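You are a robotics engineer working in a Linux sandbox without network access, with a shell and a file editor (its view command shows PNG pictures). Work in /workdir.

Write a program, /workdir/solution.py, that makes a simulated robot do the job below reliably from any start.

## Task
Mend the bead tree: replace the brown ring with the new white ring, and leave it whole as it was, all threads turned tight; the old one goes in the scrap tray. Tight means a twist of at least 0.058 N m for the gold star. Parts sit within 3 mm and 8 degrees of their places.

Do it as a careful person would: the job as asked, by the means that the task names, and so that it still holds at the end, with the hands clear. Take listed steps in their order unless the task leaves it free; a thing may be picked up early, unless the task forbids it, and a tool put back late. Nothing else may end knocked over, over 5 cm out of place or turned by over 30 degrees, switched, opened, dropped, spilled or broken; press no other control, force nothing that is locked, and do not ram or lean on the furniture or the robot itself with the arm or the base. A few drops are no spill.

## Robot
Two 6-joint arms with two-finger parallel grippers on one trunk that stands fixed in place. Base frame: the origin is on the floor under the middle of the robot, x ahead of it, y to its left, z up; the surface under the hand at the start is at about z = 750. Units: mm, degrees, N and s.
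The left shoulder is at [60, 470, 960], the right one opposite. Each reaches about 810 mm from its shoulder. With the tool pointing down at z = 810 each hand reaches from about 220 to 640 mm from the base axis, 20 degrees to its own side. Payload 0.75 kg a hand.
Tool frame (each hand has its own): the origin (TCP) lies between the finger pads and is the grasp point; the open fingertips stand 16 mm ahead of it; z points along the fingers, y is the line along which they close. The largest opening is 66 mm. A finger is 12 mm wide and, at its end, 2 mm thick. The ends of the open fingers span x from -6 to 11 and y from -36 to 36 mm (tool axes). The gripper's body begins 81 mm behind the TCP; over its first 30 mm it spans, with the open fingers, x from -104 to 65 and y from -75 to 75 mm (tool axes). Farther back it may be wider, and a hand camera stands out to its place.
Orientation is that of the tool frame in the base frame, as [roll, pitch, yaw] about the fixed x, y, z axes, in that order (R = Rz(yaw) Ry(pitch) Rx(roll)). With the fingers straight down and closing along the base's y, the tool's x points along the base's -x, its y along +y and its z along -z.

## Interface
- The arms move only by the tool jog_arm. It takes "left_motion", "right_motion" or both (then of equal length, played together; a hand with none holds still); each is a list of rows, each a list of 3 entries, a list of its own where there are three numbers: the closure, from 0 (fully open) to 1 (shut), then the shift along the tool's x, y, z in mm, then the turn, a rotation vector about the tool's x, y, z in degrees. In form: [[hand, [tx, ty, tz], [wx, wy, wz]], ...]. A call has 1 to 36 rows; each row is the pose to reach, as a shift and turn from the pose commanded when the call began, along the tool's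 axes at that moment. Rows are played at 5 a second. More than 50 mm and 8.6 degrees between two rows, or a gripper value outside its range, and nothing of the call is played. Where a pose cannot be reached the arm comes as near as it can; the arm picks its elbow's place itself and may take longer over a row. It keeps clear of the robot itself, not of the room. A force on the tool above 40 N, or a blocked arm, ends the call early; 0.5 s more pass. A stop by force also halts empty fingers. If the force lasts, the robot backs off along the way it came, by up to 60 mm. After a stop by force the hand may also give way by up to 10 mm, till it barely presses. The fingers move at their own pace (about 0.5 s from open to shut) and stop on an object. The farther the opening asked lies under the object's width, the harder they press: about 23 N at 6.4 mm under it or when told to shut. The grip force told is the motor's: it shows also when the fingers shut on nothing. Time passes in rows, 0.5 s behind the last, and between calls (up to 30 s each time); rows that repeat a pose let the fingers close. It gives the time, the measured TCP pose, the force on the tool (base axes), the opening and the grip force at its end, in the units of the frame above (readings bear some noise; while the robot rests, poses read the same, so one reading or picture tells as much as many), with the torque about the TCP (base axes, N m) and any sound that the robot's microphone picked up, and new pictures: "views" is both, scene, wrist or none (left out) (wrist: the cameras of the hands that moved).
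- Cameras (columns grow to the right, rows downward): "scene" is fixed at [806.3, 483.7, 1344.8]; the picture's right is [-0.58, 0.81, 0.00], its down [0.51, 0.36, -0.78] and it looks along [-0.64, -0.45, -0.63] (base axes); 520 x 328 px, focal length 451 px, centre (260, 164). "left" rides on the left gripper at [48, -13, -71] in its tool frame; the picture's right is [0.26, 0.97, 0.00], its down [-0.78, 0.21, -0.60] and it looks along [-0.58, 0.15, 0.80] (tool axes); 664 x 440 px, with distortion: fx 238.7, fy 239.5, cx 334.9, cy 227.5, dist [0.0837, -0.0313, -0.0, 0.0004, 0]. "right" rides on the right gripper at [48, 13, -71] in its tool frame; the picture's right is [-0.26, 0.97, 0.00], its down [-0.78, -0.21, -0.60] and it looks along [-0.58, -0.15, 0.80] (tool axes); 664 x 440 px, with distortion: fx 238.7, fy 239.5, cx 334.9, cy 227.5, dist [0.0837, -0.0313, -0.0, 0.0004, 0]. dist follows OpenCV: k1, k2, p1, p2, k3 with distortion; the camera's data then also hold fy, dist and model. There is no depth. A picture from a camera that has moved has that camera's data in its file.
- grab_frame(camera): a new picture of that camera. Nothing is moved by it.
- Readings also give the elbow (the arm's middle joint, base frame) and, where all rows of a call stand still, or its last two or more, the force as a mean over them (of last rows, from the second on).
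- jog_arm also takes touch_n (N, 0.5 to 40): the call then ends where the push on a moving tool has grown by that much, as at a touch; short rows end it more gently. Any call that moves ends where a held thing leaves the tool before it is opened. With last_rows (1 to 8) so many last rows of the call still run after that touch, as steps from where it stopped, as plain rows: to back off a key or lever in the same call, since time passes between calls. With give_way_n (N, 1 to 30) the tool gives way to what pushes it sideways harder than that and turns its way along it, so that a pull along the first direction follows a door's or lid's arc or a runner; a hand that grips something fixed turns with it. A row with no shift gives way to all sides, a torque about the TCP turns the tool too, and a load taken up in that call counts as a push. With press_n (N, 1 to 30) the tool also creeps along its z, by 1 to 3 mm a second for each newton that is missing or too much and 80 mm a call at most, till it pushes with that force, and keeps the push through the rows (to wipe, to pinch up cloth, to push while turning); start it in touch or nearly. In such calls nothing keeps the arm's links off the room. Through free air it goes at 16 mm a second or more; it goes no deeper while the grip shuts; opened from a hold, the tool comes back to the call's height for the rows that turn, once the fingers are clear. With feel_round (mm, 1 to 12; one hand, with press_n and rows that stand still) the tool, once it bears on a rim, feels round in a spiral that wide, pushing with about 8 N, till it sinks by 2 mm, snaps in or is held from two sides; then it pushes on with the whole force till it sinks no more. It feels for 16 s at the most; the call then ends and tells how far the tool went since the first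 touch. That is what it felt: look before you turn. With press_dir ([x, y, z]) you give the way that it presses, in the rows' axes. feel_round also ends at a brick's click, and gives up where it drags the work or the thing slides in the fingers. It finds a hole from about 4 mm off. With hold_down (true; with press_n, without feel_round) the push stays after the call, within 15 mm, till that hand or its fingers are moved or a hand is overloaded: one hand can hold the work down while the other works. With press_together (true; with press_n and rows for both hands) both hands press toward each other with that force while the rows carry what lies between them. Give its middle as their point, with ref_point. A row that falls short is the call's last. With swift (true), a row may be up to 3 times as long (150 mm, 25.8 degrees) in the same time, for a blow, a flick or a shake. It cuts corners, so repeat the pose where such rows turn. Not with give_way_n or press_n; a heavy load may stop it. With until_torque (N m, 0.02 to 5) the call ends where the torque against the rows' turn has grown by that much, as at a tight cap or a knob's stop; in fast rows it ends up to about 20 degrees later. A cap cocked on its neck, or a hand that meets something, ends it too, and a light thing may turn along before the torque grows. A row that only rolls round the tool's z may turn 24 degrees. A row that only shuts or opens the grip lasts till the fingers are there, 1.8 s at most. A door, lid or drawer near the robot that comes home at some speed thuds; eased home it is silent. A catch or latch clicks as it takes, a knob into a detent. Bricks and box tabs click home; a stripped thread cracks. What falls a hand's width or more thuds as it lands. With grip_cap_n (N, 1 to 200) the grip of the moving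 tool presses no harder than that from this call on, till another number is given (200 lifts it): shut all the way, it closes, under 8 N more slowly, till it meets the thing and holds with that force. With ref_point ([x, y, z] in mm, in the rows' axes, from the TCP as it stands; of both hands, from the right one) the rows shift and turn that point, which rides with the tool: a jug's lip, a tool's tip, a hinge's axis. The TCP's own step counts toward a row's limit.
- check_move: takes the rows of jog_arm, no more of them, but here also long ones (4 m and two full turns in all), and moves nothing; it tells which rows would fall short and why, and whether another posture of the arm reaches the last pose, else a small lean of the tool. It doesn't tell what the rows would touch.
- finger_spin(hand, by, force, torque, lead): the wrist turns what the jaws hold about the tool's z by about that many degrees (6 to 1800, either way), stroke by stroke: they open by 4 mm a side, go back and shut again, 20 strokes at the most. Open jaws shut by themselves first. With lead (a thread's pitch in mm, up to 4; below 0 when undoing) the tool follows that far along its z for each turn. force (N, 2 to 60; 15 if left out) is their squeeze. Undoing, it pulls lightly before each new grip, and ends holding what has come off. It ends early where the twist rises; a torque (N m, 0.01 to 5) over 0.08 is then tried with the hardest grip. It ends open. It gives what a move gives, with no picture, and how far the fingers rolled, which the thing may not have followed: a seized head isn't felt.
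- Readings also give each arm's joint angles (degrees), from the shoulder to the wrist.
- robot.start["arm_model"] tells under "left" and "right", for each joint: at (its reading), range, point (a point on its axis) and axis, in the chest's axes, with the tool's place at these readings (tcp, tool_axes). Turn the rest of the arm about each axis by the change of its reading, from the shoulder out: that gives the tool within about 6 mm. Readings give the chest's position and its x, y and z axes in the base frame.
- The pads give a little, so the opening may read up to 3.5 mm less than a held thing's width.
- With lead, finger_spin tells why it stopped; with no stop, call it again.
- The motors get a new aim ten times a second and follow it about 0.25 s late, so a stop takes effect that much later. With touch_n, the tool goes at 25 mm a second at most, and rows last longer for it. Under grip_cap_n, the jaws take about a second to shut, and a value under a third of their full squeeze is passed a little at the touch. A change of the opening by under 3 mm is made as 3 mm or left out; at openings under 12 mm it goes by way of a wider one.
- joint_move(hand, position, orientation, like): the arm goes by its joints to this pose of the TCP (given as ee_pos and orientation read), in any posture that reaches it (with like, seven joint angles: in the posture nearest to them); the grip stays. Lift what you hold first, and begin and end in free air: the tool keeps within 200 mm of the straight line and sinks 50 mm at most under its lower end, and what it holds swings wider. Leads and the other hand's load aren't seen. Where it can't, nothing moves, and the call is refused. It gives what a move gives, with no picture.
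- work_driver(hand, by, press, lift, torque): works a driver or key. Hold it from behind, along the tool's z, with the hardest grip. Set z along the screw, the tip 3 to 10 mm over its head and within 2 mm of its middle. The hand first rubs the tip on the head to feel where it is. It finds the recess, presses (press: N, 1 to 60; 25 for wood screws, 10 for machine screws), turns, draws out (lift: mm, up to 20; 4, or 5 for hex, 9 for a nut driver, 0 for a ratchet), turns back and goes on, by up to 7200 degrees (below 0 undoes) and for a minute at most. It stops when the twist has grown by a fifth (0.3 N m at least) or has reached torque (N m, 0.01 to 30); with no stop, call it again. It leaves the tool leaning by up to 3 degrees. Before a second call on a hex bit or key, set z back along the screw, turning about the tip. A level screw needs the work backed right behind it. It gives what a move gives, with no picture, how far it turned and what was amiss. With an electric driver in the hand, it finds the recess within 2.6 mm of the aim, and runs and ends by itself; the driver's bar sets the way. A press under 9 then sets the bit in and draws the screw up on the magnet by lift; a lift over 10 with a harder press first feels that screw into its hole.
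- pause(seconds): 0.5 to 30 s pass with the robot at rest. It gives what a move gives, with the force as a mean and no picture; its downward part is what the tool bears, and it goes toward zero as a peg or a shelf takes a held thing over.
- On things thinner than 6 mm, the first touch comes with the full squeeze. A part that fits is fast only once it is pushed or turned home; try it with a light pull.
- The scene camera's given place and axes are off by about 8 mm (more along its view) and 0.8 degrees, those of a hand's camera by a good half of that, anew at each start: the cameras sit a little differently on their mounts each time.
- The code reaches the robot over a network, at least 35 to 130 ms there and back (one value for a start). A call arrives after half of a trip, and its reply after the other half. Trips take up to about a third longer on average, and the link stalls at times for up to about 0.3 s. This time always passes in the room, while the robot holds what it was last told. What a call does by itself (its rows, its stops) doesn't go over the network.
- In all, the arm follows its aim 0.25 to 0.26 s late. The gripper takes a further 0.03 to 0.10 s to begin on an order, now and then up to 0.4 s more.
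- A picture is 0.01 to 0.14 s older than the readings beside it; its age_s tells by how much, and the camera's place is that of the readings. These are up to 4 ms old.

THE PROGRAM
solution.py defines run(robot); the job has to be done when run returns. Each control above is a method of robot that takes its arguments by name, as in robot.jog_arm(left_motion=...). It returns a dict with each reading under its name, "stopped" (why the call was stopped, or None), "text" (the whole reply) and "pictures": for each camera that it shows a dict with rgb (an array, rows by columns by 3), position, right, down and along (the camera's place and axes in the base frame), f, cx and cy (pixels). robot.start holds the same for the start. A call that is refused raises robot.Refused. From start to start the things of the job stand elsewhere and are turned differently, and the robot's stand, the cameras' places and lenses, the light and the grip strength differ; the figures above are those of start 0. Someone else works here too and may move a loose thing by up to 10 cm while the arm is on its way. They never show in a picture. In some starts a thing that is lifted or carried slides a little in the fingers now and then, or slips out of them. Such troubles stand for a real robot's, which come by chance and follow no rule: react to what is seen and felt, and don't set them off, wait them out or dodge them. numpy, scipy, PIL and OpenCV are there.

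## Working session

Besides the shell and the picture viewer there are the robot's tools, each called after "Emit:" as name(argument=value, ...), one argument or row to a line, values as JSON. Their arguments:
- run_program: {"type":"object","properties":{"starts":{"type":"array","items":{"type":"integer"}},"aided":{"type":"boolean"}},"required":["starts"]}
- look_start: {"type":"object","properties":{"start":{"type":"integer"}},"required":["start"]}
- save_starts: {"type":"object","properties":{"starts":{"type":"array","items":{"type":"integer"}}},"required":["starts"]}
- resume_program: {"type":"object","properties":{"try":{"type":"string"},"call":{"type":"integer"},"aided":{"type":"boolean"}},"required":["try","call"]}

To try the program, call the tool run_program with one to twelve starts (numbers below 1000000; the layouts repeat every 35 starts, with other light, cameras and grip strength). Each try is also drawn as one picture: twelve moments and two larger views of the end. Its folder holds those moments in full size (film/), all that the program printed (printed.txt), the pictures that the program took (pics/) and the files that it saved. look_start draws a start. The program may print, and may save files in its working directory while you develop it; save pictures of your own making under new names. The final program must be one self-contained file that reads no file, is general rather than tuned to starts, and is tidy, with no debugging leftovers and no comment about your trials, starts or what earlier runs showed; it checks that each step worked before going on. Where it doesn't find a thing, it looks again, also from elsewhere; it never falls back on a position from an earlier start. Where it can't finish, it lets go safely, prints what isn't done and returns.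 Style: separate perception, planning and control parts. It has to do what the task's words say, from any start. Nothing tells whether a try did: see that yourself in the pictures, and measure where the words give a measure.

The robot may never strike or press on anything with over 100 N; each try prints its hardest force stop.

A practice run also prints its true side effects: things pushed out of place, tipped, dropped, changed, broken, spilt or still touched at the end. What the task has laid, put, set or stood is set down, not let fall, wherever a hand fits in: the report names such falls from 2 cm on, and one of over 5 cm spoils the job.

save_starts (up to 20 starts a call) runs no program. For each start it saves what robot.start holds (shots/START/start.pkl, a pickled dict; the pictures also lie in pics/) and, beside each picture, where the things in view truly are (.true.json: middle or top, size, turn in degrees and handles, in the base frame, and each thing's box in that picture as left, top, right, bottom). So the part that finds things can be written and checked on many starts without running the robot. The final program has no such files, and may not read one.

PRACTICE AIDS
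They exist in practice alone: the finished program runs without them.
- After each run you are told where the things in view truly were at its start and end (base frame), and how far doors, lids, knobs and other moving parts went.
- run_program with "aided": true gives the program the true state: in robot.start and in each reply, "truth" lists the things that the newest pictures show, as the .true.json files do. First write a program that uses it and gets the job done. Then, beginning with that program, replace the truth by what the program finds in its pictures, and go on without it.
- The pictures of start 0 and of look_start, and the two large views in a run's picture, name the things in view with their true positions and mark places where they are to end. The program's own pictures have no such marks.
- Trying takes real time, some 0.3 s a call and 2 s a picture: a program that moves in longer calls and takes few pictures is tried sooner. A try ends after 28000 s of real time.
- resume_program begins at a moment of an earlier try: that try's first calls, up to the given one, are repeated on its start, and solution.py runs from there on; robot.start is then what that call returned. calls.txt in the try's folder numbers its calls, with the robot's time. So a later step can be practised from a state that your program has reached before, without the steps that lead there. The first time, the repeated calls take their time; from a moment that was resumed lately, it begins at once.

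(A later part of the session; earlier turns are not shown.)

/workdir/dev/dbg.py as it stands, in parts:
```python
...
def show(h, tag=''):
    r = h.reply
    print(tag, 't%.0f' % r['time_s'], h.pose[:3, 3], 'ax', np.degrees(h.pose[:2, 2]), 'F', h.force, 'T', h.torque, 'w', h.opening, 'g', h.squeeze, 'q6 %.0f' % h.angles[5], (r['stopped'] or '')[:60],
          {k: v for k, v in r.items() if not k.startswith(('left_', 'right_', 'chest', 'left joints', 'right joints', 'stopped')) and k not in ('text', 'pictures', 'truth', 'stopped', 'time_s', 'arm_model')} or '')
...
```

Emit:
run_program(
  starts=[11,15],
  aided=true,
)

```text
start 11: the program ran to its end; ended at 335 s after 285 calls; force stops 0; side effects: none; picture: runs/020_start11/film.png
truly, at the start (base frame, mm): large green bead ring middle [540.0, 120.0, 788.0], turned -90.0 degrees; white ring middle [484.0, 328.0, 754.0], turned 60.0 degrees; red bead ring middle [540.0, 120.0, 806.0], turned -90.0 degrees; blue bead ring middle [540.0, 120.0, 815.0], turned -90.0 degrees; small green bead ring middle [540.0, 120.0, 824.0], turned -90.0 degrees; gold star middle [540.0, 120.0, 845.0], turned -90.0 degrees; brown ring middle [540.0, 120.0, 797.0], turned -90.0 degrees; scrap tray top [460.0, -30.0, 754.0], turned -90.0 degrees; scrap tray middle [460.0, -30.0, 760.0], turned -90.0 degrees; black marble plinth middle [540.0, 120.0, 793.0], turned -90.0 degrees; bead spoon middle [635.0, 30.0, 757.0], turned -85.0 degrees; zip bag with fine gold chain middle [689.0, -208.0, 751.0], turned -90.0 degrees
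truly, at the end (base frame, mm): large green bead ring middle [516.0, 137.0, 788.0], turned -89.0 degrees; white ring middle [484.0, 328.0, 754.0], turned 60.0 degrees; red bead ring middle [515.0, 137.0, 806.0], turned -88.0 degrees; blue bead ring middle [515.0, 137.0, 815.0], turned -88.0 degrees; small green bead ring middle [515.0, 137.0, 824.0], turned -83.0 degrees; gold star middle [554.0, 121.0, 763.0], turned -148.0 degrees; brown ring middle [516.0, 137.0, 797.0], turned -89.0 degrees; scrap tray top [460.0, -30.0, 754.0], turned -90.0 degrees; black marble plinth middle [516.0, 137.0, 793.0], turned -89.0 degrees; bead sorting dish middle [670.0, 170.0, 763.0], turned -90.0 degrees; scrap tray middle [460.0, -30.0, 760.0], turned -90.0 degrees; bead spoon middle [635.0, 30.0, 757.0], turned -85.0 degrees; steel weighing cup middle [710.0, 275.0, 770.0], turned -90.0 degrees; big-eye needle middle [784.0, -17.0, 860.0], turned -120.0 degrees; short darning needle middle [816.0, 35.0, 817.0], turned -120.0 degrees; long upholstery needle middle [828.0, 48.0, 847.0], turned -120.0 degrees
truly, parts that move: tare key slides from 0 (shut) to 2 (open) mm: -0 at the start, -0 to -0 on the way, -0 at the end
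[517.81 139.3  784.72] lean [-3.29  0.4   0.02] off [ 0.15  0.03 -0.35  0.07 -0.07  0.38 -0.14  0.44  0.13 -0.05  0.1  -0.31] black m [516, 137, 793] y-89 t0
 277  327       ~ track  0.68 [517.81 139.22 785.51] [0. 0.] 0.8 0.8 0.7 0.9 0.8 0.2
 277  327    track [517.81 139.22 785.51] 
 279  328       ~ track  0.67 [517.72 139.43 785.89] [0. 0.] 0.8 0.8 0.7 0.8 0.8 0.2
 279  328    track [517.72 139.43 785.89] 
Trying again: the fingers missed the gold star
 282  332  recover
Traceback (most recent call last):
  File "solution.py", line 1681, in run
    try: (EXPERIMENT or _run)(Spy(robot))
         ~~~~~~~~~~~~~~~~~~~~^^^^^^^^^^^^
  File "solution.py", line 1687, in EXPERIMENT
    j = Job(robot); j.attempt(j.prepare); j.attempt(partial(j.set_aside, STAR)); j.attempt(j.crown)
                                          ~~~~~~~~~^^^^^^^^^^^^^^^^^^^^^^^^^^^^
  File "solution.py", line 1142, in attempt
    raise Trouble("it went wrong too often")
<run_path>.Trouble: it went wrong too often

start 15: the program ran to its end; ended at 446 s after 406 calls; force stops 0; side effects: tree foot was pushed out of place; tree star is still touched; picture: runs/020_start15/film.png
truly, at the start (base frame, mm): large green bead ring middle [440.0, 20.0, 788.0], turned -90.0 degrees; white ring middle [371.0, 129.0, 754.0], turned 152.0 degrees; red bead ring middle [440.0, 20.0, 806.0], turned -90.0 degrees; blue bead ring middle [440.0, 20.0, 815.0], turned -90.0 degrees; small green bead ring middle [440.0, 20.0, 824.0], turned -90.0 degrees; gold star middle [440.0, 20.0, 845.0], turned -90.0 degrees; brown ring middle [440.0, 20.0, 797.0], turned -90.0 degrees; scrap tray top [360.0, -130.0, 754.0], turned -90.0 degrees; scrap tray middle [360.0, -130.0, 760.0],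 turned -90.0 degrees; black marble plinth middle [440.0, 20.0, 793.0], turned -90.0 degrees; bead spoon middle [535.0, -70.0, 757.0], turned -85.0 degrees; tare key middle [544.0, 259.0, 768.0], slid to -0.0 (shut 0.0, open 2.0); big-eye needle middle [684.0, -117.0, 860.0], turned -120.0 degrees; bead sorting dish middle [570.0, 70.0, 763.0], turned -90.0 degrees; zip bag with fine gold chain middle [589.0, -308.0, 751.0], turned -90.0 degrees; steel weighing cup middle [610.0, 175.0, 770.0], turned -90.0 degrees
truly, at the end (base frame, mm): large green bead ring middle [282.0, -23.0, 921.0], turned 147.0 degrees; white ring middle [371.0, 129.0, 754.0], turned 152.0 degrees; red bead ring middle [281.0, -23.0, 939.0], turned 146.0 degrees; blue bead ring middle [281.0, -24.0, 948.0], turned 147.0 degrees; small green bead ring middle [281.0, -23.0, 957.0], turned 149.0 degrees; gold star middle [280.0, -24.0, 982.0], turned -176.0 degrees; brown ring middle [282.0, -24.0, 930.0], turned 147.0 degrees; scrap tray top [360.0, -130.0, 754.0], turned -90.0 degrees; black marble plinth middle [282.0, -24.0, 926.0], turned 147.0 degrees; scrap tray middle [360.0, -130.0, 760.0], turned -90.0 degrees; bead spoon middle [535.0, -70.0, 757.0], turned -85.0 degrees; navy gift box lid middle [560.0, -485.0, 777.0], turned -90.0 degrees; navy gift box middle [560.0, -485.0, 765.0], turned -90.0 degrees; bead sorting dish middle [570.0, 70.0, 763.0], turned -90.0 degrees; zip bag with fine gold chain middle [589.0, -308.0, 751.0], turned -90.0 degrees; zip bag with fine gold chain mouth middle [633.0, -306.0, 751.0], turned to -0.0 degrees (shut -60.0, open 60.0)
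truly, parts that move: tare key slides from 0 (shut) to 2 (open) mm: -0 at the start, -0 to -0 on the way, -0 at the end; zip bag with fine gold chain mouth turns from -60 (shut) to 60 (open) degrees: -0 at the start, -0 to -0 on the way, -0 at the end
6] held [ 2.89 -0.32 31.  ] [-3.87  0.63]
 369  390    start_thread
 373  398     turned 340 False z 44.6 hd -2 q6 -171 gold st [450, 16, 849] y-36 t1 | black m [450, 17, 793] y28 t1
 375  399         ~ track  0.30 [444.75  12.16 792.53] [-0. -0.] 0.5 0.5 0.2 0.1 0.1 0.0
Trying again: the tree is not where it was
 375  399  recover
 377  402  crown
 381  411      ~ survey  0.17 [452.27  26.02 776.21] [-0.01 -0.76] 0.2 0.2 0.1 0.2 0.1 0.0
 381  411   survey False [443.33   9.62 790.64] lean [ 7.63 -2.55 -0.03] off [ 0.24 -0.22 -0.57  0.02  0.19  0.24  0.16  0.07  0.32  0.15] black m [422, 18, 793] y146 t0
 381  411   find_tree
Traceback (most recent call last):
  File "solution.py", line 1264, in check_tree
    self.find_tree()
    ~~~~~~~~~~~~~~^^
  File "solution.py", line 1645, in g
    try: r = f(self, *a, **k)
             ~^^^^^^^^^^^^^^^
  File "solution.py", line 1235, in find_tree
    raise Trouble("the tree is not to be found")
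<run_path>.Trouble: the tree is not to be found
```

```bash
cd /workdir && cat > dev/show.sh <<'E'
#!/bin/bash
# show.sh run [from [to]] : compact printout
awk -v a=${2:-0} -v b=${3:-99999} '{ if ($1 ~ /^[0-9]+$/) c=$1; if (c>=a && c<=b) print }' /workdir/runs/$1/printed.txt | grep -v "${HIDE:-~}" | sed -E 's/ off \[[^]]*\]//; s/ +/ /g; s/\[ /[/g; s/([0-9]\.[0-9])[0-9]/\1/g; s/gold st/star/; s/black m/plinth/' | grep -v '^ *$' | cut -c1-${W:-170}
E
chmod +x dev/show.sh; dev/show.sh 020_start11 20 262 | grep -v 'track \[[^]]*\] *$'
```

```text
 21 24 spot [460. 220. 747.1]
 21 24 unscrew
 24 28 survey True [544.2 122.5 785.1] lean [-2.6 -0.5 -0. ] plinth [540, 120, 793] y-90 t0
 24 28 draw_tree_near
 28 31 survey True [544.0 122.2 785.3] lean [-2.8 -0.6 -0.0] plinth [540, 120, 793] y-90 t0
 42 52 survey True [522. 138.2 785.0] lean [-2.6 -0.2 0. ] plinth [519, 134, 793] y-89 t0
 53 66 turned -223 False z 41.1 hd -0 q6 169 star [517, 135, 846] y134 t0 | plinth [517, 135, 793] y-89 t0
 65 80 turned -180 False z 41.4 hd 0 q6 169 star [517, 134, 846] y-46 t0 | plinth [517, 134, 793] y-89 t0
 76 94 turned -180 False z 41.8 hd 0 q6 169 star [516, 135, 847] y134 t0 | plinth [516, 136, 793] y-89 t0
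 84 104 turned -180 False z 42.2 hd 0 q6 169 star [515, 138, 847] y-47 t0 | plinth [515, 138, 793] y-89 t0
 93 116 turned -179 False z 42.5 hd 0 q6 169 star [515, 138, 847] y133 t0 | plinth [515, 138, 793] y-89 t0
 103 129 turned -180 False z 42.9 hd 1 q6 169 star [514, 138, 848] y-47 t0 | plinth [514, 139, 793] y-89 t0
 113 142 turned -180 False z 43.3 hd 1 q6 169 star [514, 138, 848] y134 t0 | plinth [514, 138, 793] y-89 t0
 121 154 turned -181 False z 43.6 hd 1 q6 169 star [515, 138, 848] y-46 t0 | plinth [515, 138, 793] y-89 t0
 134 170 turned -181 False z 44.0 hd 0 q6 170 star [514, 138, 849] y134 t0 | plinth [514, 138, 793] y-89 t0
 144 182 turned -179 False z 44.4 hd 1 q6 170 star [515, 138, 849] y-46 t0 | plinth [515, 138, 793] y-88 t0
 159 199 turned -179 False z 44.7 hd 1 q6 169 star [515, 138, 849] y134 t0 | plinth [515, 138, 793] y-89 t0
 171 213 turned -180 False z 45.1 hd 1 q6 169 star [516, 137, 850] y-46 t1 | plinth [515, 138, 793] y-89 t0
 183 227 turned -181 False z 45.3 hd 1 q6 170 star [516, 137, 850] y134 t0 | plinth [516, 137, 793] y-88 t0
 185 229 track [518.4 139.5 785.7 ] rel [-0.3 1.2 0.0] held [0.3 -0.0 31.7] [0.6 0.3]
 186 230 lifts False
 187 230 NOTE [('heard', 'thud')]
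Trying again: the fingers missed the starar
 194 239 recover
 197 242 set_aside:starar
 199 245 spot [436. 240. 746.5]
 199 245 unscrew
 202 248 survey True [516.9 138.8 784.7] lean [-3.3 0.7 0.0] plinth [516, 137, 793] y-89 t0
 202 248 draw_tree_near
 206 251 survey True [518.5 139.0 785.0] lean [-3.3 0.2 0.0] plinth [516, 137, 793] y-89 t0
Trying again: the fingers missed the starar
 215 260 recover
 218 264 set_aside:starar
 221 268 spot [436. 240. 746.5]
 221 268 unscrew
 224 271 survey True [517.8 139.5 784.6] lean [-3.2 0.4 0.0] plinth [516, 137, 793] y-89 t0
 224 271 draw_tree_near
 228 274 survey True [516.9 139.7 784.9] lean [-3.4 0.2 0.0] plinth [516, 137, 793] y-89 t0
Trying again: the fingers missed the starar
 238 285 recover
 241 289 set_aside:starar
 244 293 spot [436. 240. 746.4]
 244 293 unscrew
 247 296 survey True [518.1 139.1 784.9] lean [-3.3 0.3 0.0] plinth [516, 137, 793] y-89 t0
 247 296 draw_tree_near
 251 299 survey True [517.9 139.2 784.9] lean [-3.3 0.4 0.0] plinth [516, 137, 793] y-89 t0
Trying again: the fingers missed the starar
 262 311 recover
```

```bash
cd /workdir && dev/show.sh 020_start15 20 376 | grep -v 'track \[[^]]*\] *$'
```

```text
 21 23 spot [448. 152. 754.2]
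 21 23 unscrew
 24 27 survey True [435.3 11.5 792.1] lean [8.2 -2.6 -0.0] plinth [440, 20, 793] y-90 t0
 24 27 draw_tree_near
 28 30 survey True [435.2 12.1 791.5] lean [8.1 -2.5 -0.0] plinth [440, 20, 793] y-90 t0
 40 44 turned -215 False z 40.7 hd 0 q6 170 star [442, 21, 846] y126 t0 | plinth [442, 21, 793] y-90 t0
 50 56 turned -179 False z 41.1 hd 0 q6 170 star [442, 20, 846] y-54 t0 | plinth [442, 20, 793] y-90 t0
 63 70 turned -180 False z 41.5 hd 0 q6 169 star [443, 20, 846] y125 t0 | plinth [443, 20, 793] y-90 t0
 78 86 turned -181 False z 41.8 hd 0 q6 169 star [444, 20, 847] y-55 t0 | plinth [444, 20, 793] y-90 t0
 95 103 turned -180 False z 42.2 hd -0 q6 170 star [444, 20, 847] y126 t0 | plinth [444, 20, 793] y-90 t0
 106 116 turned -180 False z 42.6 hd -1 q6 170 star [444, 21, 848] y-54 t0 | plinth [444, 21, 793] y-90 t0
 121 131 turned -179 False z 43.0 hd -0 q6 169 star [444, 21, 848] y125 t0 | plinth [444, 21, 793] y-90 t0
Trying again: the fingers missed the starar
 133 142 recover
 136 146 set_aside:starar
 138 148 spot [396. 200. 753.0]
 138 148 unscrew
 141 152 survey True [438.1 12.7 791.7] lean [8.0 -2.1 -0.0] plinth [444, 21, 793] y-90 t0
 141 152 draw_tree_near
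 145 155 survey True [439.1 12.7 791.4] lean [8.1 -2.9 -0.0] plinth [444, 21, 793] y-90 t0
 161 171 turned -181 False z 43.4 hd 0 q6 170 star [449, 18, 849] y-54 t2 | plinth [447, 18, 793] y-90 t2
 170 182 turned -179 False z 43.8 hd 0 q6 169 star [445, 18, 849] y125 t0 | plinth [445, 18, 793] y-90 t0
 181 194 turned -179 False z 44.2 hd 0 q6 170 star [447, 18, 849] y-54 t1 | plinth [446, 18, 793] y-90 t1
Trying again: the fingers missed the starar
 190 203 recover
 193 207 set_aside:starar
 195 209 spot [404. 200. 752.9]
 195 209 unscrew
 198 213 survey True [440.2 8.9 791.8] lean [7.9 -2.9 -0.0] plinth [445, 18, 793] y-90 t0
 198 213 draw_tree_near
 202 216 survey True [440.8 9.3 792.0] lean [8.1 -3.2 0.0] plinth [445, 18, 793] y-90 t0
 220 234 turned -180 False z 44.8 hd -0 q6 170 star [445, 17, 849] y126 t0 | plinth [445, 17, 793] y-90 t0
 231 247 turned -179 False z 45.1 hd 0 q6 170 star [445, 18, 850] y-54 t0 | plinth [445, 18, 793] y-90 t0
Trying again: the fingers missed the starar
 243 258 recover
 246 262 set_aside:starar
 248 265 spot [400. 196. 753.5]
 248 265 unscrew
 251 268 survey True [441.4 9.7 791.9] lean [7.9 -2.6 -0.0] plinth [445, 18, 793] y-90 t0
 251 268 draw_tree_near
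 255 271 survey True [441.7 10.1 791.6] lean [8.2 -3.2 0. ] plinth [445, 18, 793] y-90 t0
 266 284 turned -189 False z 45.1 hd -0 q6 170 star [446, 18, 850] y126 t1 | plinth [446, 18, 793] y-90 t0
 286 304 turned -182 False z 45.3 hd -0 q6 170 star [447, 17, 852] y-54 t2 | plinth [446, 18, 793] y-90 t0
 288 306 track [444.3 9.6 793.0] rel [1.4 -2.8 9.3] held [3.5 0.0 34.1] [-0.3 0.2]
 288 306 lifts True
 289 307 set_down
 300 323 released at [401. 195.4 786.4] table 753.2
 301 325 crown
 306 332 survey True [441.5 9.4 791.8] lean [7.6 -2.5 -0.0] plinth [446, 18, 793] y-90 t0
 306 332 lift_from_table:starar
 321 352 grip 5.5 [-0.1 0. 31.3] star [400, 201, 767] y122 t3
 323 353 thread_on
 327 360 track [443.8 8.7 792.2] rel [-2.2 0.9 13.4] held [1.4 -0.3 30.8] [-0.0 0.4]
 329 361 track [443.5 9.1 792.3] rel [-0.4 0.1 4.0] held [1.9 -0.3 30.8] [-1.5 0.5 ]
 332 363 track [443.4 9.8 792.4 ] rel [0.6 -0.0 2.7] held [2.2 -0.0 30.4] [-1.8 -0.3]
 337 366 track [443.1 9.9 791.5] rel [0.0 -0.5 7.9] held [2.0 -0.0 30.7] [-1.6 -0.1]
 337 366 start_thread
 340 369 track [442.9 10.2 791.8] rel [1.2 -0.2 7.5] held [1.5 0.0 31.5] [-1.5 -0.1]
 347 374 track [442.0 11.0 790.7] rel [-4.7 -1.1 7.7] held [5.4 -1.6 27.0] [-4.2 1.8]
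 354 379 track [442.3 11.2 790.9] rel [1.8 -0.1 4.4] held [4.2 -0.9 28.5] [-3.4 1.0]
 354 379 start_thread
 357 382 track [442.0 11.4 790.5] rel [6.2 0.0 9.7 ] held [0.5 -0.0 32.2] [-0.0 0.4]
 362 385 track [442.0 10.8 790.9] rel [2.0 0.0 1.5] held [1.5 0.2 31.4] [-1.3 -0.6]
 369 390 track [443.3 9.6 790.6] rel [-1.3 -0. -0.5] held [2.8 -0.3 31. ] [-3.8 0.6]
 369 390 start_thread
 373 398 turned 340 False z 44.6 hd -2 q6 -171 star [450, 16, 849] y-36 t1 | plinth [450, 17, 793] y28 t1
Trying again: the tree is not where it was
 375 399 recover
```

```bash
cd /workdir; ls; wc -l src/*.py dev/*.py; cat src/a_head.py src/b_models.py
```

```text
__pycache__
dev
pics
runs
shots
solution.py
src
start0
tools_truth.py
    83 src/a_head.py
   119 src/b_models.py
   540 src/c_percep.py
   263 src/d_control.py
    90 src/e_plan.py
   495 src/f_job.py
    21 dev/an_fric.py
    15 dev/an_fric2.py
    44 dev/base.py
    12 dev/build.py
    38 dev/dbg.py
    25 dev/e1.py
    32 dev/e10.py
    26 dev/e2.py
    25 dev/e3.py
    27 dev/e4.py
    15 dev/e5.py
    17 dev/e6.py
    48 dev/e7.py
    45 dev/e8.py
    33 dev/e9.py
     2 dev/exp.py
    59 dev/fit_fingers.py
    23 dev/fit_fingers2.py
    22 dev/fit_ring.py
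    20 dev/fit_rod.py
    33 dev/fit_star.py
    53 dev/fit_tree.py
    34 dev/fit_tree2.py
    19 dev/fit_tree3.py
    32 dev/geo.py
    22 dev/kin.py
    14 dev/lib.py
    13 dev/mkres.py
    12 dev/mont.py
    15 dev/t1.py
     7 dev/t2.py
    16 dev/t_coarse.py
    90 dev/wrap.py
  2499 total
"""Mend the bead tree: swap its brown ring for the new white one.

Units are mm and degrees.  A pose is a 4x4 matrix.  The file has four parts:
models of the things, perception, control of a hand, and the plan of the job.
"""
from dataclasses import dataclass, field, replace
from functools import partial

import cv2
import numpy as np
from scipy.optimize import least_squares
from scipy.spatial import ConvexHull
from scipy.spatial.transform import Rotation

# ---------------------------------------------------------------------------
# Geometry
# ---------------------------------------------------------------------------

UP = np.array([0.0, 0.0, 1.0])


def pose(rot=None, at=(0, 0, 0)):
    out = np.eye(4)
    out[:3, 3] = at
    if rot is not None:
        out[:3, :3] = rot
    return out


def shift(x=0.0, y=0.0, z=0.0):
    return pose(at=(x, y, z))


def turn(vector):
    """Rotation matrix of a rotation vector in degrees."""
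    return Rotation.from_rotvec(np.array(vector, float), degrees=True).as_matrix()


def turn_of(rot):
    """Rotation vector in degrees of a rotation matrix."""
    return Rotation.from_matrix(rot[:3, :3]).as_rotvec(degrees=True)


def spin(degrees):
    return pose(turn([0, 0, degrees]))


def heading_of(frame):
    """How far a level pose is turned about the vertical."""
    return float(np.degrees(np.arctan2(-frame[0, 1], frame[1, 1])))


def inverse(frame):
    return pose(frame[:3, :3].T, -frame[:3, :3].T @ frame[:3, 3])


def apply(frame, points):
    return np.asarray(points, float) @ frame[:3, :3].T + frame[:3, 3]


def unit(vectors):
    vectors = np.asarray(vectors, float)
    return vectors / np.maximum(np.linalg.norm(vectors, axis=-1, keepdims=True), 1e-9)


def angle_between(a, b):
    return float(np.degrees(np.arccos(np.clip(unit(a) @ unit(b), -1, 1))))


def aligning(a, b):
    """The least rotation that takes direction a to direction b."""
    return turn(unit(np.cross(a, b)) * angle_between(a, b))


def circle(radius, count, z=0.0):
    a = np.arange(count) * 2 * np.pi / count
    return np.c_[radius * np.cos(a), radius * np.sin(a), np.full(count, z)]


def wrap(degrees, period=360.0):
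    return (degrees + period / 2) % period - period / 2


# ---------------------------------------------------------------------------
# Models of the things
# ---------------------------------------------------------------------------

GREY, GREEN, RED, BLUE, GOLD, BROWN, DULL = range(7)
COLOURS = np.array([[100, 100, 100], [25, 100, 55], [150, 35, 45], [45, 75, 160],
                    [170, 140, 50], [95, 78, 58], [60, 50, 30]], np.float32)
VIVID = [GREEN, RED, BLUE, GOLD]
TINTS = COLOURS - COLOURS.mean(axis=1, keepdims=True)


class Hull:
    """A convex solid of one colour, given by its corners."""

    def __init__(self, corners, colour):
        hull = ConvexHull(corners)
        self.colour = colour
        self.middle = np.mean(corners, axis=0)
        self.radius = np.linalg.norm(corners - self.middle, axis=1).max()
        _, first, face = np.unique(hull.equations.round(4) + 0.0, axis=0,
                                   return_index=True, return_inverse=True)
        self.planes = hull.equations[first]
        face = face.ravel()
        ends, sides = [], []
        for i, (triangle, neighbours) in enumerate(zip(hull.simplices, hull.neighbors)):
            for k, j in enumerate(neighbours):
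                if i < j and face[i] != face[j]:
                    ends.append(corners[np.delete(triangle, k)])
                    sides.append((face[i], face[j]))
        self.edges, self.edge_faces = np.array(ends), np.array(sides)


def cylinder(radius, low, high, colour, sides=32):
    radius /= np.cos(np.pi / sides) ** (2 / 3)
    return Hull(np.vstack([circle(radius, sides, low), circle(radius, sides, high)]), colour)


@dataclass(eq=False)
class Shape:
    """A rigid thing made of equal balls and convex solids."""
    name: str
    hulls: list
    balls: np.ndarray = field(default_factory=lambda: np.zeros((0, 3)))
    ball_radius: float = 0.0
    ball_colour: int = GREY
    width: float = 0.0          # what the jaws close on
    period: float = 360.0       # it looks the same after this turn about its axis


RING_HEIGHT = 9.0
BEAD_RADIUS = 4.2


def bead_ring(name, beads, bead_circle, colour):
    """A ring about its middle: beads round a gold disc whose wall looks dark."""
    top, disc = RING_HEIGHT / 2, bead_circle - 3.33
    hulls = [cylinder(disc, top - 0.1, top, GOLD), cylinder(disc - 0.1, -top, top - 0.1, DULL, 16)]
    return Shape(name, hulls, circle(bead_circle, beads), BEAD_RADIUS, colour,
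                 2 * bead_circle + 7, 360 / beads)


BASE_RING = bead_ring("large green ring", 17, 24.93, GREEN)
BROWN_RING = bead_ring("brown ring", 14, 20.93, BROWN)
WHITE_RING = bead_ring("white ring", 14, 20.93, GREY)
RED_RING = bead_ring("red ring", 11, 16.93, RED)
BLUE_RING = bead_ring("blue ring", 8, 12.9, BLUE)
TOP_RING = bead_ring("small green ring", 5, 9.16, GREEN)


def covered(ring):
    """A ring as it looks under another part, with its disc in the dark."""
    return replace(ring, hulls=ring.hulls[1:2])


def gold_star():
    """The star about the middle of its foot: a domed hub, and a plate in the x-z plane."""
    def point(radius, degrees):
        return [radius * np.sin(np.radians(degrees)), 18.7 + radius * np.cos(np.radians(degrees))]

    dome = [circle(6.5 * np.cos(a), 24, 8.3 + 5.8 * np.sin(a)) for a in np.radians([0, 20, 40, 60])]
    hulls = [Hull(np.vstack([circle(6.5, 24)] + dome), GOLD)]
    for a in range(0, 360, 72):
        kite = [point(-1.0, a), point(8.2, a - 36), point(14.6, a), point(8.2, a + 36)]
        hulls.append(Hull(np.array([[x, y, z] for x, z in kite for y in (-2.7, 2.7)]), GOLD))
    return Shape("gold star", hulls, width=6.0, period=180.0)


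STAR = gold_star()

# Heights on the tree, from the middle of its lowest ring.
TABLE_LEVEL = -38.5
STAR_SEAT = 40.5
ROD_TOP = 47.5
STAR_FREE = 45.3        # where the star's foot rests when its thread has run out
PITCH = 0.74

ROD = Shape("rod", [cylinder(1.7, 4.5, ROD_TOP - 7, GOLD, 12),
                    Hull(np.vstack([circle(1.9, 12, ROD_TOP - 7), circle(1.9, 12, ROD_TOP - 1),
                                    circle(1.2, 12, ROD_TOP)]), GOLD)])

TRAY_SIZE, TRAY_FLOOR, TRAY_RIM = (110.0, 90.0), 4.0, 20.0

# The end of the finger on the +y side, in the tool frame, with the jaws shut.
TIP_Z = 17.0
TIP_X = 4.0
FINGER_END = np.array([[5.05, 0, 0.07], [-5.0, 0, -0.07], [4.9, 1.84, 0.07], [-5.0, 1.84, -0.07],
                       [8.8, 1.88, -19.9], [-11.95, 1.88, -20.15], [8.8, 10.5, -19.9],
                       [-11.95, 10.5, -20.15]]) + [TIP_X, 0, TIP_Z]


def finger(side, length):
    tip, root = FINGER_END[:4], FINGER_END[4:]
    corners = np.vstack([tip, tip + (root - tip) * length / 20]) * [1, side, 1]
    return Shape("finger", [Hull(corners, GREY)])


FINGERS = {side: finger(side, 45.0) for side in (1, -1)}
```

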